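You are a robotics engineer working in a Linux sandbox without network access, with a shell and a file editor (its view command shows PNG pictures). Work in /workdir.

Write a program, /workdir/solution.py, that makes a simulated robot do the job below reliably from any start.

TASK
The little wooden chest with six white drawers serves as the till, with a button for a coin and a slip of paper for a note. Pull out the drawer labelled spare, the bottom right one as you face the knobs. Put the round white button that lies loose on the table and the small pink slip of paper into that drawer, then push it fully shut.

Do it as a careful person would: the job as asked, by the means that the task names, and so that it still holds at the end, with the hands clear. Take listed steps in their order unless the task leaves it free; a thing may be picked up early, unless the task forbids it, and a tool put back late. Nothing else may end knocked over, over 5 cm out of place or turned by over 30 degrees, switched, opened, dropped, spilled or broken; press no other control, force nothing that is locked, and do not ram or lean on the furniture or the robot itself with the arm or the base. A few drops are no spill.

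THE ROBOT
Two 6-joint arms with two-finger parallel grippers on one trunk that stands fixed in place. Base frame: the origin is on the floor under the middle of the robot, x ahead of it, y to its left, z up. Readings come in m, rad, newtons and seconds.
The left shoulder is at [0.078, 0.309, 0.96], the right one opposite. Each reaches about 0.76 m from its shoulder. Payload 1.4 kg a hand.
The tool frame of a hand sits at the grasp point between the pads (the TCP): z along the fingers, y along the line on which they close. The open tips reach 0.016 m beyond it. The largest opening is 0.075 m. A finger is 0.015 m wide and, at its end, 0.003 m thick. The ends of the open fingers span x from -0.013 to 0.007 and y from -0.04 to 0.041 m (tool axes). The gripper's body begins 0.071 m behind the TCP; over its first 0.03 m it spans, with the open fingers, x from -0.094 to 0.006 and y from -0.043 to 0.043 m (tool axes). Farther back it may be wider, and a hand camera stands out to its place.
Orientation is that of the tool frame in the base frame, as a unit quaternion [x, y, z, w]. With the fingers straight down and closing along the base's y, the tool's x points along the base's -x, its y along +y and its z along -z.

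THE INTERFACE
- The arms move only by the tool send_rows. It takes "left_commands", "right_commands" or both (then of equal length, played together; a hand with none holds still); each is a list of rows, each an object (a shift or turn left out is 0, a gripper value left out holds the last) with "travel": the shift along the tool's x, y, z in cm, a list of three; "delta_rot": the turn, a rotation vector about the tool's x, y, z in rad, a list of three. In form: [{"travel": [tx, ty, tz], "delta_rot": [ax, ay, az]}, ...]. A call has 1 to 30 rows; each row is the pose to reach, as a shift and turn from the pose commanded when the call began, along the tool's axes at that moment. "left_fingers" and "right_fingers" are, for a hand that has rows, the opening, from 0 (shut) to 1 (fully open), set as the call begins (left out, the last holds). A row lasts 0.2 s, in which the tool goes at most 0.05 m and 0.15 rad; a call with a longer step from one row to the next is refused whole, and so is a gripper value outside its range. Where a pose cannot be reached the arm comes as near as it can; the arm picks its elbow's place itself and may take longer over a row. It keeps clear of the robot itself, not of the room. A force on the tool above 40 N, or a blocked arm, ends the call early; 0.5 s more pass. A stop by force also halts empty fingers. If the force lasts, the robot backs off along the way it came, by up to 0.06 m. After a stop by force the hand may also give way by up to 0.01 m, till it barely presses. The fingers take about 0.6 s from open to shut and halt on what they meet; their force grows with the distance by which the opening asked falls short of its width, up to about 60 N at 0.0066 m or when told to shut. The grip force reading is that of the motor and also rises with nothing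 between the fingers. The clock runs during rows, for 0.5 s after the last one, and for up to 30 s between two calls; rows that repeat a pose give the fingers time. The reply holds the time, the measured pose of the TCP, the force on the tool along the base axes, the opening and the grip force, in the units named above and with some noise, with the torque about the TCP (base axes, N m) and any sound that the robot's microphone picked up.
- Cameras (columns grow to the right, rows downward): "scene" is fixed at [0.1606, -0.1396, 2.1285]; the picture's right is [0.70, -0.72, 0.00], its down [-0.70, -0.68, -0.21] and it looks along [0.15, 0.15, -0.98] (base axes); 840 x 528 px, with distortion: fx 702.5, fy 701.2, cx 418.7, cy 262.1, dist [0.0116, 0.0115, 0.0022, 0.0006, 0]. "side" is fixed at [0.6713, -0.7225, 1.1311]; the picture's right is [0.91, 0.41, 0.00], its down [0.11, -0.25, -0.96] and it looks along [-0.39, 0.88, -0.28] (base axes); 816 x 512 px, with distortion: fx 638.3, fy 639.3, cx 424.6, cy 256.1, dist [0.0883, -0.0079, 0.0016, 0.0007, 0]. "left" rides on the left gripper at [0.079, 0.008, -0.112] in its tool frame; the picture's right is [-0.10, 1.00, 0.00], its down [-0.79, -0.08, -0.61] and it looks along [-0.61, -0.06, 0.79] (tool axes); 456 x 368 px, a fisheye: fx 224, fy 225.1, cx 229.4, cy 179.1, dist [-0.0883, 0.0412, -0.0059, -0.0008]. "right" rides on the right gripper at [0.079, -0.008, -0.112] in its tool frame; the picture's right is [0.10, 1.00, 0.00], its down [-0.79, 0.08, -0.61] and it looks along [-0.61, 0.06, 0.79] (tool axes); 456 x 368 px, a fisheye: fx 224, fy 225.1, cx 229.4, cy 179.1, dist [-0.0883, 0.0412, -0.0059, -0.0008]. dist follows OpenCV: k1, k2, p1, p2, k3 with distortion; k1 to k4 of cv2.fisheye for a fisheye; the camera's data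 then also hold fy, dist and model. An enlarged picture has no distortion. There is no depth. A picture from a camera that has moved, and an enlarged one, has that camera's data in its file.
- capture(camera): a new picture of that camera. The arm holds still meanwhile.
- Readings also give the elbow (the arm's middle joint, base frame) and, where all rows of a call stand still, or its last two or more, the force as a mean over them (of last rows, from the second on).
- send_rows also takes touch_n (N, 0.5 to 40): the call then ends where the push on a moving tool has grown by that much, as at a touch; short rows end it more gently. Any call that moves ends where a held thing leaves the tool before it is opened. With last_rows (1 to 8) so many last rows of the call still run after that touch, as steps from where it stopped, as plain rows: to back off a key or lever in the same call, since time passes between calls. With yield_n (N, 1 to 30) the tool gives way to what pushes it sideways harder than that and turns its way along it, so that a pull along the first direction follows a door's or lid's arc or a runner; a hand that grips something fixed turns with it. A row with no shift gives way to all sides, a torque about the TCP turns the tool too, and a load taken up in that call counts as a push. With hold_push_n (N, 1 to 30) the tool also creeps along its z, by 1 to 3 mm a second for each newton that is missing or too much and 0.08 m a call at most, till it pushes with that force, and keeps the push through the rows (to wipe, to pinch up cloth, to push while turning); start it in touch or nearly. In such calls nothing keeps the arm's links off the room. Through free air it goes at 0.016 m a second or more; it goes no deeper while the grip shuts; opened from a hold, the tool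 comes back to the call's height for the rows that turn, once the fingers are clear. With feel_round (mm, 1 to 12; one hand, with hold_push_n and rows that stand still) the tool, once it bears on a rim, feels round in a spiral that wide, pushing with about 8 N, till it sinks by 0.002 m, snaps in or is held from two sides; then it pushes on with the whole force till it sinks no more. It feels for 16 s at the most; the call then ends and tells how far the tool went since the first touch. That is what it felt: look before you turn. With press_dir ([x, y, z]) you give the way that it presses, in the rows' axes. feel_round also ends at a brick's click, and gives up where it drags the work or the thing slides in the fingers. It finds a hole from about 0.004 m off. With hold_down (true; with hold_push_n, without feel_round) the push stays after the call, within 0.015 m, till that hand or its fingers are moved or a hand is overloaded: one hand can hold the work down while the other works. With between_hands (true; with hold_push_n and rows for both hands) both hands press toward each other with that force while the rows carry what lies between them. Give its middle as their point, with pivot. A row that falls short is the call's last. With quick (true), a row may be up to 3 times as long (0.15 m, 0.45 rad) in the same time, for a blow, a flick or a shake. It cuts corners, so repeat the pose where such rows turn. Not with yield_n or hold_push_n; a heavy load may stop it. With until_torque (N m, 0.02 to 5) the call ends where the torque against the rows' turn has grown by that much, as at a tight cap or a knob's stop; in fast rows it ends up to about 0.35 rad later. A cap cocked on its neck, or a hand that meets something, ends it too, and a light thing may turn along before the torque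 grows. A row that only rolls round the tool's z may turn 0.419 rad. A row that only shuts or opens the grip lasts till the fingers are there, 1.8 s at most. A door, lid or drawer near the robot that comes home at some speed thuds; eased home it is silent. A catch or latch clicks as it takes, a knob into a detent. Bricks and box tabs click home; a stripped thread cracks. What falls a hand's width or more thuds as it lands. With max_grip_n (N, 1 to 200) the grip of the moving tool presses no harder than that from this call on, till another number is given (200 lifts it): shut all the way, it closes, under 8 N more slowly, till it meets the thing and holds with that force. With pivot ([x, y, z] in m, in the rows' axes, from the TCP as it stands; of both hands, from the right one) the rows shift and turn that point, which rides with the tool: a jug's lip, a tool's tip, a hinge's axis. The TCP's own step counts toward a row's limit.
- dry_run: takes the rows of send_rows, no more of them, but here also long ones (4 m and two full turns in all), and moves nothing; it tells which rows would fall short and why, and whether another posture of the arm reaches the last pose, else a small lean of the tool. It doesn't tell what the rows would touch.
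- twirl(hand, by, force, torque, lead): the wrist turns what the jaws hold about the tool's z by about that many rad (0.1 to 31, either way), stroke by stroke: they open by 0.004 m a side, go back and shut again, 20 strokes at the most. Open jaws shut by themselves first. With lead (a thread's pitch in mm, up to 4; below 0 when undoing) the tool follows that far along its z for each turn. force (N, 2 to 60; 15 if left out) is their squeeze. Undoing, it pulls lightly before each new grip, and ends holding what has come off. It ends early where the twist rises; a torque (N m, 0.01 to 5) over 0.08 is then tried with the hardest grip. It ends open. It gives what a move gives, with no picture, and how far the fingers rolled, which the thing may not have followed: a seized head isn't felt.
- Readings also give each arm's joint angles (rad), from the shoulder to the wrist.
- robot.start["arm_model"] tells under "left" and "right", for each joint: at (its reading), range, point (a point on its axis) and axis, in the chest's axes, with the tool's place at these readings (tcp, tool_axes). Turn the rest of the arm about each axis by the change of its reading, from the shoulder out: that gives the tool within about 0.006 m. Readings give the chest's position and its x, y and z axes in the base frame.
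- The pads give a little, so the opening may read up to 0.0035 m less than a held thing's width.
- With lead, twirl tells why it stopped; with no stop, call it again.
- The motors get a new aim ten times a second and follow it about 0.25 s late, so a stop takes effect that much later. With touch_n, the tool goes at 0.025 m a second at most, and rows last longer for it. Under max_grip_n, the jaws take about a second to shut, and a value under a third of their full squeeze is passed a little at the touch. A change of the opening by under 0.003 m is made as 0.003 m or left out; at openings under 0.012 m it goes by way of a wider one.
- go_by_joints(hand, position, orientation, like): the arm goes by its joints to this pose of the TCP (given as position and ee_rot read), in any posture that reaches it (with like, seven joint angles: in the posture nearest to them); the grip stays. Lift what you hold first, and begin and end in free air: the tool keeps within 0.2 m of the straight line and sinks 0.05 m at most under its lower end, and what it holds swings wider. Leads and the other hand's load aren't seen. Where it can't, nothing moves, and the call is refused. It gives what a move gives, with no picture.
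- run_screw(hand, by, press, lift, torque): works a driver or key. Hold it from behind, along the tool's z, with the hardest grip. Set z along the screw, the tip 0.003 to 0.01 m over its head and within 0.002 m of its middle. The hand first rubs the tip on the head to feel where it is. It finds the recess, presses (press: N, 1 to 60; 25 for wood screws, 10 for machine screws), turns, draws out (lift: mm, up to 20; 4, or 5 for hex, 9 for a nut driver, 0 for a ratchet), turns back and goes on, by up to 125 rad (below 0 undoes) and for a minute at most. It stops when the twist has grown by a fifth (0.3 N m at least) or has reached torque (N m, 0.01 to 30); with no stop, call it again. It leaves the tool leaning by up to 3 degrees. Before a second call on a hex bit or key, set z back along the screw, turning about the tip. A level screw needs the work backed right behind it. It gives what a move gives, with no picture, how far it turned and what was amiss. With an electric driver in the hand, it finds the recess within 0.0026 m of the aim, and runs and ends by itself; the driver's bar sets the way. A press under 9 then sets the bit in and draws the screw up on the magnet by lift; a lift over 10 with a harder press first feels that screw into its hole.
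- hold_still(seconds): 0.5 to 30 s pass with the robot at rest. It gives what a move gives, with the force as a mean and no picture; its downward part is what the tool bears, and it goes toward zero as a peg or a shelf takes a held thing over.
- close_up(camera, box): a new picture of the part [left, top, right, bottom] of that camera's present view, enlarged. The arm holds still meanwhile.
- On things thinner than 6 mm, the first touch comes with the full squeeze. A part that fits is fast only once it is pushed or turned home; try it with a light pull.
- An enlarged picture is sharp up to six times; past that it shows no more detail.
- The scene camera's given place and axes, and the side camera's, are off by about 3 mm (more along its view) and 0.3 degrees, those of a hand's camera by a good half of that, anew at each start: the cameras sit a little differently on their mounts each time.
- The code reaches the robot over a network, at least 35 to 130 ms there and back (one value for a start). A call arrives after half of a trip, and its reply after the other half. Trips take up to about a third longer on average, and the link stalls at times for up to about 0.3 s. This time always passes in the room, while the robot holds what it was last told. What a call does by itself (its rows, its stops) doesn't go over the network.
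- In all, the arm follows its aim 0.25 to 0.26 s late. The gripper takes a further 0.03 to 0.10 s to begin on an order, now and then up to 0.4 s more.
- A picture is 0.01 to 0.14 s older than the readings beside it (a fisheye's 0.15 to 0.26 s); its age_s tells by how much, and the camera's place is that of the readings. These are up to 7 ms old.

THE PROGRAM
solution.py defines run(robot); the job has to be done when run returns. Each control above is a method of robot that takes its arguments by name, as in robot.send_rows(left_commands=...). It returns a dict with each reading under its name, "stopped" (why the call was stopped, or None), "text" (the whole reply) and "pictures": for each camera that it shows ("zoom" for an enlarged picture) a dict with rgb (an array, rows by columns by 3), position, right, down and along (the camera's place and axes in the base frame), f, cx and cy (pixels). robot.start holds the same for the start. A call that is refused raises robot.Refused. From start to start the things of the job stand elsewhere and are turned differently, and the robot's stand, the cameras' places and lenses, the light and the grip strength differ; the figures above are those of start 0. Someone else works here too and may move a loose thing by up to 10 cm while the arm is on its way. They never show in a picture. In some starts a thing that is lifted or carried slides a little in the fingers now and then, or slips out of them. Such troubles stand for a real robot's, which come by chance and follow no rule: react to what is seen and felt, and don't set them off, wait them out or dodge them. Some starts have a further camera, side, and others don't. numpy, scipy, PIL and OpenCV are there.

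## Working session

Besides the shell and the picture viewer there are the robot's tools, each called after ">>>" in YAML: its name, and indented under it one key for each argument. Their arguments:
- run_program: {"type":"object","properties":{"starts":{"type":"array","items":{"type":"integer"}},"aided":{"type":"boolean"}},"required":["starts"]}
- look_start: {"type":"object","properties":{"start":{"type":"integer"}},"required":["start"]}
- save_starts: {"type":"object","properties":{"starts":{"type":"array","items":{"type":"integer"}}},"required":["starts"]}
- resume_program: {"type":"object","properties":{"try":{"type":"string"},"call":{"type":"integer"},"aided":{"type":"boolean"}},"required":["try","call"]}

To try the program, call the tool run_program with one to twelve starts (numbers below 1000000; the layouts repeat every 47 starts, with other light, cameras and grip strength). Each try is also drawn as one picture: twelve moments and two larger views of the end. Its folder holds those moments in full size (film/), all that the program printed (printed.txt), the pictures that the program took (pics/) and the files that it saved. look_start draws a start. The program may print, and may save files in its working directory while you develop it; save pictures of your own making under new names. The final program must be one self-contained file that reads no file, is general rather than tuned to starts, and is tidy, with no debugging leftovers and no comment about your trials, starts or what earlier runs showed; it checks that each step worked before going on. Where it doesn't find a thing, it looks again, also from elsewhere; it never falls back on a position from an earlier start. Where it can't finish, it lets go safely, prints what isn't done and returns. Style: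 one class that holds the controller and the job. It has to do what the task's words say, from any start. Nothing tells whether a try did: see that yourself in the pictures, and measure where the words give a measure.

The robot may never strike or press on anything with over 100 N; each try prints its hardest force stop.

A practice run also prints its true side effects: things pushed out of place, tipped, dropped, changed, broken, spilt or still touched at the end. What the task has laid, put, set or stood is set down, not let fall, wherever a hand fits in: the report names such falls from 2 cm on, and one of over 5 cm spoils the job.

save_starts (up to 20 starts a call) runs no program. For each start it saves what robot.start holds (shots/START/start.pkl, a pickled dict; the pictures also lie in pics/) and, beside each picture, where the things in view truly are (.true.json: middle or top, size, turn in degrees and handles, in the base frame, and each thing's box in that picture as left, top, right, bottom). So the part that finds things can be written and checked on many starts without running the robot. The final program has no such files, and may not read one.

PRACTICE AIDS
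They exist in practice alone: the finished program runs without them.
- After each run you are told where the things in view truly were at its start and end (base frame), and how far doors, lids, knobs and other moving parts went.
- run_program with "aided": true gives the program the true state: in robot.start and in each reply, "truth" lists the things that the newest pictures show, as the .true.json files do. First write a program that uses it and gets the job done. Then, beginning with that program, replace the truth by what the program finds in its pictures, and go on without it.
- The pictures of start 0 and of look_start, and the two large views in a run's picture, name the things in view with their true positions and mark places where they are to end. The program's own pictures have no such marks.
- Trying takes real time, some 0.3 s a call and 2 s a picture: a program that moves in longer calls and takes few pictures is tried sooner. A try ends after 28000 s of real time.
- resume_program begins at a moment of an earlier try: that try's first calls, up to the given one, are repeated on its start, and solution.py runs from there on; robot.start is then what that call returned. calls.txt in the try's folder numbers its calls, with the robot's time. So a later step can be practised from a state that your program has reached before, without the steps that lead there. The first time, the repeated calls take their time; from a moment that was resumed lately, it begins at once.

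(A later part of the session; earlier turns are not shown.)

```bash
cd /workdir; cat solution.py; wc -l dev/till.py; sed -n 1,330p dev/till.py
```

```text
import sys;sys.path.insert(0,'/workdir/dev')
from spy import *
def run(robot): go(robot)
1154 dev/till.py
"""Put the loose white button and the pink slip into the chest's spare drawer, and push it shut.

The right hand does the work. Poses are kept in the chest's frame: its origin is on the table under
the middle of the spare drawer's front, x to the right, y into the chest, z up. The arm's readings
are corrected by matching the chest's outlines in the pictures of the hand's camera.
"""
import functools
import itertools

import cv2
import numpy as np
from scipy.spatial.transform import Rotation

X, Y, Z = np.eye(3)

# The things of the job (m).
TABLE_Z = 0.76
CASE_LO, CASE_HI = np.array([-0.263, 0.0, 0.0]), np.array([0.055, 0.13, 0.118])
COLUMNS, ROWS = (0.0, -0.104, -0.208), (0.0, 0.056)
FACE_HALF, FACE_Y, FACE_LO, FACE_HI = 0.048, -0.0046, 0.0076, 0.0558
KNOB, KNOB_RADII = np.array([0.0, -0.0188, 0.0253]), np.array([0.0079, 0.0058, 0.0079])
INNER_HALF, WALL_TOP, FLOOR_Z, DRAWN_OUT = 0.043, 0.052, 0.010, 0.094
BUTTON, SLIP = "button", "slip"
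BUTTON_RADIUS, SLIP_HALF = 0.011, np.array([0.025, 0.015])
THICKNESS = {BUTTON: 0.004, SLIP: 0.0005}
LEAST_GRIP = {BUTTON: 0.016, SLIP: 0.0007}

# Where the work is done: the slip is taken where it juts over the table's edge, right of the chest.
STATION_X, OVERHANG = 0.2, 0.015
SLIP_RESTS = [(x, y) for y in (-0.115, -0.08, -0.04) for x in (0.19, 0.15)]
BUTTON_RESTS = [(0.16, -0.02), (0.22, -0.02), (0.15, -0.11), (0.23, -0.11)]
APART = 0.052

# Places to look from: the fingertips, their heading and their pitch.
CHEST_VIEWS = [((0.0, -0.10, 0.19), 90, 20), ((0.12, -0.09, 0.17), 125, 25)]
EDGE_VIEWS = [((0.12, -0.085, 0.11), 140, 12), ((0.06, -0.085, 0.14), 130, 15)]
TABLE_VIEWS = [((0.08, -0.085, 0.15), 100, 15), ((0.18, 0.03, 0.14), 100, 40), ((-0.07, -0.06, 0.15), 130, 15),
               ((0.22, -0.1, 0.13), 80, 20), ((0.0, -0.07, 0.15), 90, 30)]
FRONT_VIEWS = [((0.08, -0.09, 0.09), 125, 30), ((0.1, -0.06, 0.12), 135, 25)]
INSIDE_VIEWS = [((0.0, -0.01, 0.15), 90, 20), ((0.02, -0.03, 0.15), 120, 20)]

# Ways to hold the hand over the table, the preferred ones first: headings; pitch and lean for sliding
# things, which the fingertips grip only while they stand fairly upright.
HEADINGS = sorted(range(-20, 181, 10), key=lambda heading: abs(heading - 108))
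UPRIGHT = [(12, 0), (22, 0), (32, 0)]
LEANING = [(pitch, side * lean) for pitch, lean in ((20, 18), (10, 27), (3, 31)) for side in (-1, 1)]

# Points on the way round the chest.
DETOURS = [(0.13, -0.07), (0.06, -0.13), (0.17, -0.12)]

# The robot.
BEAM_LO, BEAM_HI = np.array([-0.08, -0.435, 0.795]), np.array([0.167, 0.435, 0.87])
JOINTS = [0, 1, 3, 4, 5, 6]
MAX_OPENING = 0.075
FIELD = np.radians(60)
TIP = np.array([0.0, 0.0, 0.016])
FINGER_PROFILE = np.array([(-0.0334, 0.0, -0.0223), (-0.0075, 0.0, 0.0156), (0.006, 0.0, 0.0156),
                           (0.006, 0.0026, 0.0156), (0.006, 0.0073, -0.011), (0.006, 0.0194, -0.04)])

# Expected errors: of the camera's mount; of the six joints and the chest's place; the joints' play.
MOUNT_SD = np.array([0.003, 0.003, 0.003, 0.0017, 0.0017, 0.0035])
OFFSET_SD = np.r_[np.radians([1.0, 1.3, 1.6, 3.0, 2.5, 3.5]), 0.012, 0.012, 0.007, np.radians(2.0)]
PLAY_SD = np.radians([0.25, 0.25, 0.3, 0.5, 0.5, 0.6])


# ---------------------------------------------------------------- geometry

def turn(vector):
    return Rotation.from_rotvec(vector).as_matrix()


def turn_of(matrix):
    return Rotation.from_matrix(matrix).as_rotvec()


def frame(rotation=np.eye(3), origin=(0.0, 0.0, 0.0)):
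    pose = np.eye(4)
    pose[:3, :3], pose[:3, 3] = rotation, origin
    return pose


def inverse(pose):
    return frame(pose[:3, :3].T, -pose[:3, :3].T @ pose[:3, 3])


def carry(pose, points):
    return np.asarray(points) @ pose[:3, :3].T + pose[:3, 3]


def shifted(pose, by):
    return frame(pose[:3, :3], pose[:3, 3] + by)


def nudged(pose, change):
    """The pose after a turn and a shift (six numbers) in its own axes."""
    return pose @ frame(turn(change[:3]), change[3:])


def unit(vectors):
    return vectors / (np.linalg.norm(vectors, axis=-1, keepdims=True) + 1e-12)


def between(first, last, step, angle=0.11):
    """Poses on the straight way from first (left out) to last, at most step and angle apart."""
    shift, spin = last[:3, 3] - first[:3, 3], turn_of(last[:3, :3] @ first[:3, :3].T)
    count = int(max(1, np.ceil(np.linalg.norm(shift) / step), np.ceil(np.linalg.norm(spin) / angle)))
    return [frame(turn(spin * k / count) @ first[:3, :3], first[:3, 3] + shift * k / count)
            for k in range(1, count + 1)]


def through(poses, step, angle=0.11):
    """Poses along the straight legs that join these, the first one left out."""
    return [pose for first, last in zip(poses, poses[1:]) for pose in between(first, last, step, angle)]


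def hand_pose(tips, heading, pitch, roll=0.0, lean=0.0):
    """The pose with the fingertips at tips. In degrees: the fingers swing from straight down by
    pitch toward heading (90 is toward the chest), lean to its left, and roll about their length."""
    heading, pitch, roll, lean = np.radians([heading, pitch, roll, lean])
    rotation = turn(Z * heading) @ turn(X * lean) @ turn(-Y * pitch) @ np.diag([-1.0, 1.0, -1.0]) @ turn(Z * roll)
    return frame(rotation, np.asarray(tips, float) - rotation @ TIP)


def touch_pose(point, heading, pitch, lean=0.0):
    """As hand_pose, with the lowest edge of the fingertips at the point."""
    pose = hand_pose(point, heading, pitch, 0.0, lean)
    return shifted(pose, pose[:3, :2] @ ((0.006, 0.003) * np.sign(pose[2, :2].round(3))))


def release_pose(thing, place, pitch):
    """The pose in which the held thing touches down near this place."""
    height, roll = (0.007, 0) if thing == BUTTON else (0.024, 90)
    return hand_pose(place + Z * height, 90, pitch, roll)


def approach(pose, distance=0.04):
    """The poses by which the hand comes to this one along its fingers."""
    return [shifted(pose, -pose[:3, 2] * back) for back in (distance, distance / 2, 0.0)]


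def spaced(corners, step):
    """Points along a path with these corners, at most step apart."""
    return np.array([corners[0]] + [pose[:2, 3] for pose in through([frame(origin=(*c, 0.0)) for c in corners], step)])


@functools.lru_cache
def hand_points(opening):
    """Points on the right hand's surface, in tool axes."""
    points = []
    depths = (0.016, 0.008, 0.0, -0.01, -0.02, -0.03, -0.04, -0.05, -0.06)
    backs = (-0.006, -0.014, -0.02, -0.028, -0.037, -0.046, -0.058, -0.088, -0.097)
    for z, back in zip(depths, backs):
        outer = opening / 2 + np.interp(-z, (-0.016, 0.01, 0.053), (0.003, 0.0085, 0.026))
        points += [(x, y, z) for x in np.linspace(back, 0.006, 3 + int(-back / 0.012)) for y in (-outer, outer)]
        points += [(x, y * opening, z) for x in (back, 0.006) for y in ((-0.5, 0.5) if z >= 0 else (-0.5, 0.0, 0.5))]
    for z, half in ((-0.06, opening / 2 + 0.027), (-0.073, max(0.043, opening / 2 + 0.027)), (-0.092, 0.043)):
        points += [(x, y, z) for x in np.linspace(-0.097, 0.006, 7) for y in np.linspace(-half, half, 6)]
    points += [(-0.044 + 0.03 * np.cos(a), 0.03 * np.sin(a), z)
               for a in np.arange(8) * np.pi / 4 for z in (-0.12, -0.15, -0.18)]
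    points += [(x, -0.008, -0.116) for x in (0.0, 0.02, 0.04, 0.06)]
    points += [(x, y, z) for x, z in ((0.071, -0.119), (0.09, -0.103), (0.103, -0.122), (0.085, -0.138))
               for y in (-0.021, 0.005)]
    return np.array(points)


@functools.lru_cache
def chest_boxes(drawn):
    """Low and high corners of boxes round the spare drawer's knob, the case, the other knobs and
    the spare drawer's walls."""
    boxes = []
    for x, z in itertools.product(COLUMNS, ROWS):
        centre = KNOB + (x, -drawn if x == z == 0 else 0.0, z)
        boxes.append((centre - KNOB_RADII, centre + (KNOB_RADII[0], FACE_Y - KNOB[1], KNOB_RADII[2])))
    boxes += [(CASE_LO + Y * FACE_Y, CASE_HI),
              ((-FACE_HALF, FACE_Y - drawn, 0.0), (FACE_HALF, 0.003 - drawn, FACE_HI)),
              ((-FACE_HALF, -drawn, 0.0), (-INNER_HALF, 0.01, WALL_TOP)),
              ((INNER_HALF, -drawn, 0.0), (FACE_HALF, 0.01, WALL_TOP))]
    return np.array(boxes)


def box_distance(points, boxes):
    """The least distance of any point from any box; below zero inside one."""
    boxes = np.asarray(boxes)
    outside = np.maximum(boxes[:, None, 0] - points, points - boxes[:, None, 1])
    return (np.linalg.norm(np.maximum(outside, 0), axis=-1) + np.minimum(outside.max(-1), 0)).min()


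def behind_box(points, eye, low, high):
    """Which points lie in the box or behind it, seen from eye."""
    rays = points - eye
    rays = np.where(np.abs(rays) < 1e-9, 1e-9, rays)
    first, second = (low - eye) / rays, (high - eye) / rays
    enter, leave = np.minimum(first, second).max(-1), np.maximum(first, second).min(-1)
    return (enter < leave) & (enter < 1) & (leave > 0)


def behind_hand(points, eye, opening):
    """Which points the fingers or the gripper's body hide from the hand's camera (all in tool axes)."""
    hidden = np.zeros(points.shape[:-1], bool)
    reach = np.linalg.norm(points - eye, axis=-1)
    rays = unit(points - eye)
    for distance in np.arange(0.07, 0.16, 0.005):
        x, y, z = np.moveaxis(eye + rays * distance, -1, 0)
        out = np.abs(y) - opening / 2
        finger = ((z < 0.019) & (z > -0.06) & (x < 0.009 + np.clip(-0.3 * z, 0, 0.01)) & (x > np.minimum(z, 0) - 0.018)
                  & (out > -0.0025) & (out < 0.005 + 0.3 * (0.016 - z)))
        hidden |= (finger | (z < -0.053) & (x < 0.02) & (np.abs(y) < 0.065)) & (distance < reach)
    return hidden


# ---------------------------------------------------------------- outlines
# An outline is an array with a row for each point: its place, the edge's direction there, and the
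# direction toward the edge's lighter side (zero where that depends on the light).

def straight_edge(first, last, lighter, step=0.006):
    first, last = np.array(first, float), np.array(last, float)
    count = max(2, int(np.linalg.norm(last - first) / step))
    return [(first + (last - first) * (k + 0.5) / count, unit(last - first), lighter) for k in range(count)]


def finger_outline(opening):
    edges = []
    for side in (-1, 1):
        corners = (FINGER_PROFILE + Y * opening / 2) * (1, side, 1)
        for first, last, lighter in zip(corners, corners[1:], (-side * Y, -side * Y, Z, side * Y, side * Y)):
            edges += straight_edge(first, last, lighter, 0.0025)
    return np.array(edges)


def drawer_outline(eye, place):
    """The face and the knob of the drawer that is shifted by place from the shut spare one."""
    eye, near = eye - place, FACE_HALF - 0.003
    edges = straight_edge((-near, FACE_Y, FACE_LO), (near, FACE_Y, FACE_LO), Z)
    if place[2] == 0 or eye[2] < FACE_HI + 0.03:
        edges += straight_edge((-near, FACE_Y, FACE_HI), (near, FACE_Y, FACE_HI), -Z)
    for side in (-1, 1):
        x = side * FACE_HALF
        y = FACE_Y if (eye[0] - x) * side < 0 else 0.0
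        edges += straight_edge((x, y, FACE_LO + 0.002), (x, y, FACE_HI - 0.002), -side * X, 0.004)
    view = unit((eye - KNOB) / KNOB_RADII)
    across = unit(np.cross(view, Z))
    upward = np.cross(view, across)
    for angle in np.arange(12) * np.pi / 6:
        radius = (across * np.cos(angle) + upward * np.sin(angle)) * KNOB_RADII
        point = KNOB + radius
        x, _, z = point + (point - eye) * (FACE_Y - point[1]) / (point[1] - eye[1])
        if FACE_LO + 0.002 < z < FACE_HI - 0.003 and abs(x) < near and np.hypot(x, z - KNOB[2]) > 0.005:
            edges.append((point, unit((upward * np.cos(angle) - across * np.sin(angle)) * KNOB_RADII), unit(radius)))
    return [(point + place, along, lighter) for point, along, lighter in edges]


def chest_outline(eye, drawn):
    """The edges of the chest that show from eye, apart from those of the spare drawer."""
    edges = []
    for x, z in list(itertools.product(COLUMNS, ROWS))[1:]:
        edges += drawer_outline(eye, np.array([x, 0.0, z]))
    (left, _, _), (right, back, top) = CASE_LO, CASE_HI
    if eye[2] > top + 0.015:
        edges += straight_edge((left, 0, top), (right, 0, top), Y)
    if eye[2] > top + 0.04:
        edges += straight_edge((left, back, top), (right, back, top), 0 * Y, 0.01)
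        if eye[0] < right - 0.01:
            edges += straight_edge((right, 0, top), (right, back, top), 0 * X)
    if eye[0] > right + 0.025:
        edges += straight_edge((right, 0, 0), (right, back, 0), Z, 0.004)
        edges += straight_edge((right, back, 0), (right, back, top), 0 * Y)
    edges = np.array(edges)
    if drawn == 0:
        return np.concatenate([edges, drawer_outline(eye, np.zeros(3))])
    return edges[~behind_box(edges[:, 0], eye, (-0.052, -drawn - 0.026, 0.004), (0.052, -0.003, 0.057))]


def flat_outline(thing, angle):
    """Points on the rim of the button or the slip as it lies, and the outward directions there."""
    if thing == BUTTON:
        angles = np.arange(24) * np.pi / 12
        outward = np.c_[np.cos(angles), np.sin(angles)]
        return outward * BUTTON_RADIUS, outward
    rim = [((side, along), (side, 0)) for side in (-1, 1) for along in np.linspace(-0.7, 0.7, 5)]
    rim += [((along, side), (0, side)) for side in (-1, 1) for along in np.linspace(-0.82, 0.82, 7)]
    rim, spin = np.array(rim), turn(Z * angle)[:2, :2]
    return (rim[:, 0] * SLIP_HALF) @ spin.T, rim[:, 1] @ spin.T


# ---------------------------------------------------------------- pictures

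def camera_pose(picture):
    axes = np.array([picture["right"], picture["down"], picture["along"]]).T
    return frame(Rotation.from_matrix(axes).as_matrix(), picture["position"])


def project(picture, local):
    """Pixels of points that are given in the camera's axes."""
    x, y, z = np.moveaxis(local, -1, 0)
    d = picture.get("dist")
    if picture.get("model") == "fisheye":
        r = np.hypot(x, y) + 1e-9
        t = np.minimum(np.arctan2(r, z), 1.5)
        k = t * (1 + d[0] * t**2 + d[1] * t**4 + d[2] * t**6 + d[3] * t**8) / r
        x, y = x * k, y * k
    else:
        x, y = x / np.maximum(z, 1e-3), y / np.maximum(z, 1e-3)
        if d is not None:
            r2 = np.minimum(x * x + y * y, 1.5)
            k = 1 + d[0] * r2 + d[1] * r2**2 + d[4] * r2**3
            x, y = (x * k + 2 * d[2] * x * y + d[3] * (r2 + 2 * x * x),
                    y * k + 2 * d[3] * x * y + d[2] * (r2 + 2 * y * y))
    return np.stack([picture["cx"] + picture["f"] * x, picture["cy"] + picture.get("fy", picture["f"]) * y], -1)


def sample(image, pixels):
    """Values of a float image at these pixels; NaN outside it."""
    pixels = np.clip(pixels, -9, 9999).astype(np.float32)
    return cv2.remap(image, pixels[..., 0], pixels[..., 1], cv2.INTER_LINEAR,
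                     borderMode=cv2.BORDER_CONSTANT, borderValue=(np.nan,) * 3)


def lightness(picture, weights, blur):
    return cv2.GaussianBlur(picture["rgb"].astype(np.float32) @ np.float32(weights) + 10, (0, 0), blur)


def log_colours(picture, blur):
    return np.log(cv2.GaussianBlur(picture["rgb"].astype(np.float32), (0, 0), blur) + 12)


def colours_at(picture, camera, points, blur=0.6):
    """Logarithms of red, green and blue at these points."""
    return sample(log_colours(picture, blur), project(picture, carry(inverse(camera), points)))
```

```bash
cd /workdir; sed -n 330,720p dev/till.py
```

```text
def level_grid(low, high, z, cell):
    x, y = np.meshgrid(np.arange(low[0], high[0], cell), np.arange(low[1], high[1], cell))
    return np.stack([x, y, np.full_like(x, z)], -1)


def outline_in_picture(picture, camera, outline):
    """An outline's pixels, its normals toward the lighter side, and where that side is known."""
    points, along, lighter = outline.transpose(1, 0, 2)
    view = inverse(camera)
    pixels = project(picture, carry(view, points))
    along = unit(project(picture, carry(view, points + 1e-3 * along)) - pixels)
    normals = np.c_[-along[:, 1], along[:, 0]]
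    side = ((project(picture, carry(view, points + 1e-3 * lighter)) - pixels) * normals).sum(1)
    return pixels, normals * np.where(side < 0, -1, 1)[:, None], lighter.any(1)


def edge_strength(image, pixels, reach, signed):
    """How well the image rises from pixels - reach to pixels + reach, at most 1."""
    high, low = sample(image, pixels + reach), sample(image, pixels - reach)
    rise = np.nan_to_num(10 * (high - low) / (high + low))
    return np.clip(np.where(signed, rise, 0.5 * np.abs(rise)), -1, 1)


def nearest_edges(image, pixels, normals, signed, reach):
    """For each pixel, how far along its normal the best step in the image lies, and whether there is one."""
    steps = np.arange(-reach, reach + 0.01, 0.25)
    track = pixels[:, None] + steps[None, :, None] * normals[:, None]
    rise = np.nan_to_num(sample(image, track + 0.8 * normals[:, None]) - sample(image, track - 0.8 * normals[:, None]))
    level = np.nan_to_num(sample(image, track), nan=1e3).mean(1, keepdims=True)
    rise = np.where(signed[:, None], rise, np.abs(rise)) / level
    peak = np.zeros_like(rise)
    peak[:, 1:-1] = rise[:, 1:-1] * ((rise[:, 1:-1] >= rise[:, :-2]) & (rise[:, 1:-1] >= rise[:, 2:]))
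    best = (np.sqrt(np.maximum(peak, 0)) * np.exp(-0.5 * (steps / reach) ** 2)).argmax(1)
    return steps[best], peak[np.arange(len(best)), best] > 0.03


def fit_outline(picture, weights, outline, camera, prior, change):
    """Refine a guess at the camera's error, so that the outline falls on the picture's edges.
    Returns the share of the outline that does, the error and its spread."""
    stiffness, nudges = np.linalg.inv(prior), 1e-5 * np.eye(6)[:, None]
    per_mm = picture["f"] * 1e-3 / np.median(carry(inverse(camera), outline[:, 0])[:, 2])
    for reach in (5.0, 4.0, 3.0, 2.0, 1.5, 1.5):
        image, moved = lightness(picture, weights, max(0.8, 0.2 * reach * per_mm)), nudged(camera, change)
        pixels, normals, signed = outline_in_picture(picture, moved, outline)
        misses, found = nearest_edges(image, pixels, normals, signed, reach * per_mm + 1)
        local = carry(inverse(moved), outline[:, 0])
        drift = project(picture, local - np.cross(nudges[..., :3], local) - nudges[..., 3:]) - pixels
        rates = (drift * normals).sum(-1).T / 1e-5
        noise, step = max(0.5, 0.25 * reach * per_mm), np.zeros(6)
        for _ in range(6):
            left = misses - rates @ step
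            trust = found / (noise**2 + left**2) / 8
            normal = rates.T @ (rates * trust[:, None]) + stiffness
            step = np.linalg.solve(normal, rates.T @ (trust * misses) - stiffness @ change)
        change = change + step
    return (found & (np.abs(left) < max(1.0, 0.8 * per_mm))).mean(), change, np.linalg.inv(normal)


def rough_camera_errors(picture, outline, camera, prior):
    """A few good guesses at the camera's error, by a random search that narrows down."""
    local = carry(inverse(camera), outline[:, 0])
    per_mm = picture["f"] * 1e-3 / np.median(local[:, 2])
    _, normals, signed = outline_in_picture(picture, camera, outline)
    random = np.random.default_rng(0)
    guesses, spread = np.zeros((1, 6)), 1.5 * prior
    for width, best in ((4.0, 400), (3.0, 100), (2.0, 40), (1.5, 5)):
        guesses = np.repeat(guesses, 4000 // len(guesses), 0) + random.multivariate_normal(np.zeros(6), spread, 4000)
        image = lightness(picture, (0, 0.25, 1), max(1.0, 0.6 * width * per_mm))
        pixels = project(picture, local - np.cross(guesses[:, None, :3], local) - guesses[:, None, 3:])
        scores = edge_strength(image, pixels, width * per_mm * normals, signed).mean(1)
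        guesses, spread = guesses[np.argsort(-scores)[:best]], prior * (width / 14) ** 2
    return guesses


def chest_in_picture(picture):
    """Find the chest's top in a fixed camera's picture: a smooth oblong with an edge all round.
    Returns how well it fits, and x, y and yaw of the chest's frame, with the knobs toward the robot."""
    cell, half = 0.003, 0.6
    length, width = np.round((CASE_HI - CASE_LO)[:2] / cell).astype(int).tolist()
    grid = level_grid((-half, -half), (half, half), 0.0, cell)
    middle = np.array([0.42, 0.0, TABLE_Z + CASE_HI[2]])
    top, found = colours_at(picture, camera_pose(picture), grid + middle), []

    def edges(view, along, apart):
        step = np.nan_to_num(np.roll(view, -1, 0) - np.roll(view, 1, 0))
        strength = cv2.blur(np.minimum(5 * np.linalg.norm(cv2.blur(step, (9, 1)), axis=2), 1), (along - 8, 1))
        return np.roll(strength, apart // 2, 0) + np.roll(strength, -(apart // 2), 0)

    for yaw in np.radians(np.arange(-179.0, 0.0, 2.0)):
        spin = cv2.getRotationMatrix2D((half / cell, half / cell), np.degrees(yaw), 1)
        view = cv2.warpAffine(top, spin, top.shape[1::-1], borderValue=(np.nan,) * 3)
        rough = sum(weight * np.linalg.norm(np.roll(view, 1, axis) - np.roll(view, -1, axis), axis=2)
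                    for axis, weight in ((0, 1.7), (1, 3.3)))
        rough = cv2.blur(np.minimum(np.nan_to_num(rough, nan=1), 1), (length - 8, width - 8))
        score = 0.3 * edges(view, length, width) + 0.2 * edges(view.transpose(1, 0, 2), width, length).T - 0.7 * rough
        score = cv2.GaussianBlur(score, (0, 0), 0.6) * (np.linalg.norm(grid, axis=2) < 0.35)
        place = middle + turn(Z * yaw) @ (grid.reshape(-1, 3)[score.argmax()] - (CASE_LO + CASE_HI) / 2)
        found.append((score.max(), place[0], place[1], yaw))
    return max(found)


def match_flat(view, thing, angles, cell):
    """The best place of a thing that is lighter than its ground, in a plan view of log colours.
    Returns how much of its rim shows, its row and column, and its angle."""
    reach = cell + 0.0009
    pad = int((np.linalg.norm(SLIP_HALF) + reach) / cell) + 1
    padded = np.pad(view, ((pad, pad), (pad, pad), (0, 0)), constant_values=np.nan).transpose(2, 0, 1).copy()
    height, width = view.shape[:2]

    def window(offset):
        column, row = pad + np.round(offset / cell).astype(int)
        return padded[:, row:row + height, column:column + width]

    found = []
    for angle in angles:
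        points, outward = flat_outline(thing, angle)
        rises = np.array([(window(point - reach * normal) - window(point + reach * normal)).max(0)
                          for point, normal in zip(points, outward)])
        score = np.nansum(np.tanh(rises / 0.25), 0) / np.maximum(np.isfinite(rises).sum(0), 0.8 * len(points))
        score = cv2.GaussianBlur(score, (0, 0), 0.35 * reach / cell)
        found.append((score.max(), *np.unravel_index(score.argmax(), score.shape), angle))
    return max(found)


class Till:
    """The controller of the right arm, and the job."""

    def __init__(self, robot):
        self.robot, self.reading = robot, robot.start
        model = robot.start["arm_model"]["right"]
        trunk = frame(np.array(robot.start["chest axes"]).T, robot.start["chest position"])
        self.home = np.array(model["at"])[JOINTS]
        self.limits = np.array(model["range"])[JOINTS]
        self.pivots = carry(trunk, np.array(model["point"])[JOINTS])
        self.axes = unit(np.array(model["axis"])[JOINTS] @ trunk[:3, :3].T)
        self.tool = trunk @ frame(Rotation.from_matrix(np.array(model["tool_axes"]).T).as_matrix(), model["tcp"])
        self.lens = robot.start["pictures"]["right"]
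        self.mount = inverse(self.read_pose()) @ camera_pose(self.lens)
        self.aim = self.read_pose()
        self.state = self.spread = self.seen_at = None
        self.drawn, self.seen_shut = 0.0, False
        self.edge = -1.0
        self.held, self.load = None, np.zeros((0, 3))
        self.spots = {BUTTON: None, SLIP: None}
        self.stowed = set()

    # ------------------------------------------------------------ the arm's model

    def joints(self):
        return np.array(self.reading["right_joint angles"])[JOINTS]

    def opening(self):
        return self.reading["right_grip_width"]

    def read_pose(self, hand="right"):
        return frame(Rotation.from_quat(self.reading[hand + "_ee_rot"]).as_matrix(), self.reading[hand + "_position"])

    def forward(self, joints):
        """The tool's pose, and the joints' pivots and axes, in the base frame."""
        pose, pivots, axes = np.eye(4), [], []
        for axis, pivot, rotation in zip(self.axes, self.pivots, turn(self.axes * (joints - self.home)[:, None])):
            pivots.append(pose[:3, :3] @ pivot + pose[:3, 3])
            axes.append(pose[:3, :3] @ axis)
            pose = pose @ frame(rotation, pivot - rotation @ pivot)
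        return pose @ self.tool, np.array(pivots), np.array(axes)

    def reset_calibration(self, x, y, yaw):
        """The state holds six joint offsets, the chest's x, y, z and yaw, and the play of the six joints."""
        self.state = np.r_[np.zeros(6), x, y, TABLE_Z, yaw, np.zeros(6)]
        self.spread = np.diag(np.r_[OFFSET_SD, PLAY_SD] ** 2)
        self.seen_at = self.joints()

    def chest(self, state=None):
        state = self.state if state is None else state
        return frame(turn(Z * state[9]), state[6:9])

    def fading(self, joints):
        """What is left of the play that was last seen, once the arm has moved to these joints."""
        return np.exp(-np.linalg.norm(joints - self.seen_at) / 0.5)

    def true_joints(self, joints, state=None):
        state = self.state if state is None else state
        return joints + state[:6] + state[10:] * self.fading(joints)

    def pose(self, state=None):
        """Where the right hand truly is."""
        joints = self.joints()
        error = self.forward(self.true_joints(joints, state))[0] @ inverse(self.forward(joints)[0])
        return inverse(self.chest(state)) @ error @ self.read_pose()

    def tips(self):
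        return carry(self.pose(), TIP)

    def solve(self, goal, joints):
        """The joint readings near these that put the hand at goal, and how far they fall short."""
        goal = self.chest() @ goal
        for _ in range(30):
            pose, pivots, axes = self.forward(self.true_joints(joints))
            error = np.r_[goal[:3, 3] - pose[:3, 3], 0.2 * turn_of(goal[:3, :3] @ pose[:3, :3].T)]
            if np.linalg.norm(error) < 5e-5:
                break
            jacobian = np.vstack([np.cross(axes, pose[:3, 3] - pivots).T, 0.2 * axes.T])
            step = jacobian.T @ np.linalg.solve(jacobian @ jacobian.T + 1e-4 * np.eye(6), error)
            joints = np.clip(joints + step * min(1, 0.5 / np.abs(step).max()), *self.limits.T)
        return joints, np.linalg.norm(error)

    def within_reach(self, poses, spare=0.07):
        """Whether the arm takes all these poses with some spare angle, and its wrist off the robot's beam."""
        joints = self.home
        for pose in poses:
            joints, short = self.solve(pose, joints)
            if short > 5e-4 or np.any(np.abs(self.limits - joints[:, None]) < spare) \
                    or box_distance(self.forward(joints)[1][3:], [(BEAM_LO, BEAM_HI)]) < 0.065:
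                return False
        return True

    def clearance(self, poses, opening, boxes=None):
        """How far the hand and its load stay from the chest, the table and the robot's beam."""
        hand = hand_points(round(opening, 3))
        boxes = chest_boxes(self.drawn) if boxes is None else boxes
        points = np.array([carry(pose, np.r_[hand, self.load]) for pose in poses])
        body = points[:, :len(hand)][:, hand[:, 2] < -0.025].reshape(-1, 3)
        points = points.reshape(-1, 3)
        return min(box_distance(points, boxes), box_distance(body, [((-1, self.edge, -0.04), (1, 1, 0))]) - 0.008,
                   box_distance(carry(self.chest(), points), [(BEAM_LO, BEAM_HI)]) - 0.008)

    def roomiest(self, ways, opening, enough, least, boxes=None):
        """Of these lists of poses, the first within reach that has enough clearance, or else the one
        with the most. None where even that is under least."""
        tight = []
        for way in ways:
            room = self.clearance(way, opening, boxes)
            if room >= enough and self.within_reach(way):
                return way
            if least <= room < enough:
                tight.append((room, way))
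        tight.sort(key=lambda entry: -entry[0])
        return next((way for _, way in tight if self.within_reach(way)), None)

    # ------------------------------------------------------------ moving

    def play(self, hand, steps, **options):
        rows = [{"travel": (100 * step[:3, 3]).tolist(), "delta_rot": turn_of(step[:3, :3]).tolist()} for step in steps]
        self.reading = self.robot.send_rows(**{hand + "_commands": rows}, **options)
        return self.reading["stopped"]

    def send(self, poses, opening=None, **options):
        """Play a row for each pose, as steps from where the hand is. Returns why it stopped, if it did."""
        joints = self.solve(self.pose(), self.joints())[0]
        origin, steps = inverse(self.forward(joints)[0]), []
        for pose in poses:
            joints = self.solve(pose, joints)[0]
            steps.append(origin @ self.forward(joints)[0])
        if opening is not None:
            options = {"right_fingers": opening / MAX_OPENING, "max_grip_n": 200, **options}
        stopped = self.play("right", steps, **options)
        self.aim = self.read_pose() if stopped else self.aim @ steps[-1]
        return stopped

    def glide(self, goal, step=0.025, **options):
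        poses = between(self.pose(), goal, step)
        while len(poses) > 30:
            stopped = self.send(poses[:30], **options)
            if stopped:
                return stopped
            poses = between(self.pose(), goal, step)
        return self.send(poses, **options)

    def settle(self, goal, within=0.001):
        """In free air, correct for the joints' sag and friction till the hand is at the goal."""
        for _ in range(4):
            miss = inverse(self.pose()) @ goal
            if np.linalg.norm(miss[:3, 3]) < within and np.linalg.norm(turn_of(miss[:3, :3])) < 15 * within:
                break
            self.glide(goal)
        self.aim = self.read_pose()

    def strain(self):
        """Since the hand settled: the pose that it would spring to if nothing held it back."""
        return self.pose() @ inverse(self.read_pose()) @ self.aim

    def relax(self, by):
        """Move off a contact by this much, and let go of the strain in the soft joints first."""
        here = self.pose()
        eased = here @ inverse(self.strain()) @ here
        self.send(between(here, eased, 0.008) + between(eased, shifted(eased, by), 0.008))

    def grip(self, opening, **options):
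        return self.send([self.pose()] * 3, opening, **options)

    def route(self, goal, width):
        """The corners of the lowest way to the goal that keeps clear of the chest, or else of the roomiest."""
        start = self.pose()
        ends = [(carry(pose, TIP), self.clearance([pose], width) - 0.002) for pose in (start, goal)]
        halfway = turn(turn_of(goal[:3, :3] @ start[:3, :3].T) / 2) @ start[:3, :3]
        routes = []
        for height, detour in itertools.product((0.0, 0.05, 0.08, 0.11, 0.14), (None, *DETOURS)):
            corners = [shifted(pose, Z * max(0.0, height - tips[2])) for pose, (tips, _) in zip((start, goal), ends)]
            if detour:
                level = max(carry(pose, TIP)[2] for pose in corners)
                corners.insert(1, frame(halfway, (*detour, level) - halfway @ TIP))
            poses = through([start, *corners, goal], 0.012)
            rooms = np.array([self.clearance([pose], width) for pose in poses])
            wanted = [min(0.018, *(room + 0.25 * np.linalg.norm(carry(pose, TIP) - tips) for tips, room in ends))
                      for pose in poses]
            if np.all(rooms > np.minimum(wanted, 0.004) - 0.002) and self.within_reach(poses[2::3], 0.0):
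                routes.append((np.min(rooms - wanted), [*corners, goal]))
                if routes[-1][0] >= 0:
                    break
        if not routes:
            raise RuntimeError("the hand has no free way")
        return max(routes, key=lambda route: route[0])[1]

    def travel(self, goal, opening=None):
        """Go to a pose in free air. Where an opening is given, the fingers are at their narrower one on the way."""
        on_way = None if opening is None or opening > self.opening() else opening
        last = self.pose()
        for pose in self.route(goal, self.opening() if on_way is None else on_way):
            if not np.allclose(pose, last, atol=1e-3):
                stopped = self.glide(pose, opening=on_way)
                if stopped:
                    return stopped
            last = pose
        if opening is not None and abs(self.opening() - opening) > 0.0008:
            if abs(self.opening() - opening) < 0.004:
                self.grip(min(opening + 0.008, MAX_OPENING))
            self.grip(opening)
        return None

    def swing_aside(self, hand, place):
        """Move a hand at its height, without any calibration, to a place (x, y) in the base frame."""
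        here = self.read_pose(hand)
        goal = frame(here[:3, :3], (*place, here[2, 3]))
        self.play(hand, [inverse(here) @ pose for pose in between(here, goal, 0.03)])

    # ------------------------------------------------------------ seeing

    def camera(self, state=None):
        return self.pose(state) @ self.mount

    def zoom(self, points, margin):
        """An enlarged picture of the hand's camera round these points."""
        pixels = project(self.lens, carry(inverse(self.camera()), points))
        height, width = self.lens["rgb"].shape[:2]
        low = np.clip(pixels.min(0) - margin, (30, 5), (width - 90, height - 65))
        high = np.clip(pixels.max(0) + margin, low + 60, (width - 30, height - 5))
        return self.robot.close_up(camera="right", box=[int(v) for v in (*low, *high)])["pictures"]["zoom"]

    def fit_fingers(self, picture):
        """Correct the camera's place on the hand by where the fingers show in its picture."""
        outline, prior = finger_outline(self.opening()), np.diag(MOUNT_SD**2)
        share, change, _ = max((fit_outline(picture, (1, 0, 0), outline, self.mount, prior, np.r_[0, 0, 0, x, y, 0])
                                for x in (-0.002, 0.002) for y in (-0.002, 0.002)), key=lambda fit: fit[0])
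        if share > 0.6:
            self.mount = nudged(self.mount, change)
        return share > 0.6

    def in_sight(self, picture, camera, outline):
        """The part of an outline that lies in the picture and is not behind the hand."""
        local = carry(inverse(camera), outline[:, 0])
        pixels = project(picture, local)
        return outline[~behind_hand(carry(self.mount, local), self.mount[:3, 3], self.opening()) & (local[:, 2] > 0.03)
                       & (pixels > 4).all(1) & (pixels < np.array(picture["rgb"].shape[1::-1]) - 5).all(1)]

    def take_bearings(self):
        """Match the chest's outlines in the hand's camera, and update the calibration (a Kalman filter)."""
        self.reading = self.robot.hold_still(seconds=0.5)
        keep = np.r_[np.ones(10), np.full(6, self.fading(self.joints()))]
        self.state, self.seen_at = self.state * keep, self.joints()
        self.spread = self.spread * np.outer(keep, keep) + np.diag((1 - keep**2) * np.r_[OFFSET_SD, PLAY_SD] ** 2)
        camera = self.camera()
        changes = [inverse(camera) @ self.camera(self.state + step) for step in 1e-5 * np.eye(16)]
        slopes = np.array([np.r_[turn_of(change[:3, :3]), change[:3, 3]] for change in changes]).T / 1e-5
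        prior = slopes @ self.spread @ slopes.T
        corners = list(itertools.product((CASE_LO[0], CASE_HI[0]), (-0.02, 0.05), (0.0, CASE_HI[2])))
        picture = self.zoom(corners, 8 + 2 * self.lens["f"] * np.sqrt(prior[0, 0] + prior[1, 1]))
        share, change, spread = self.match_chest(picture, camera, prior)
        if share < 0.55:
            return False
        gain, goal = self.spread @ slopes.T @ np.linalg.inv(prior), nudged(camera, change)
        for _ in range(3):
            miss = inverse(self.camera()) @ goal
            self.state = self.state + gain @ np.r_[turn_of(miss[:3, :3]), miss[:3, 3]]
        self.spread = self.spread - gain @ (prior - spread) @ gain.T
        return True

    def face_chest(self):
        """Take bearings where the hand must not go on without them."""
        if not self.take_bearings():
            self.chest_may_have_moved()
```

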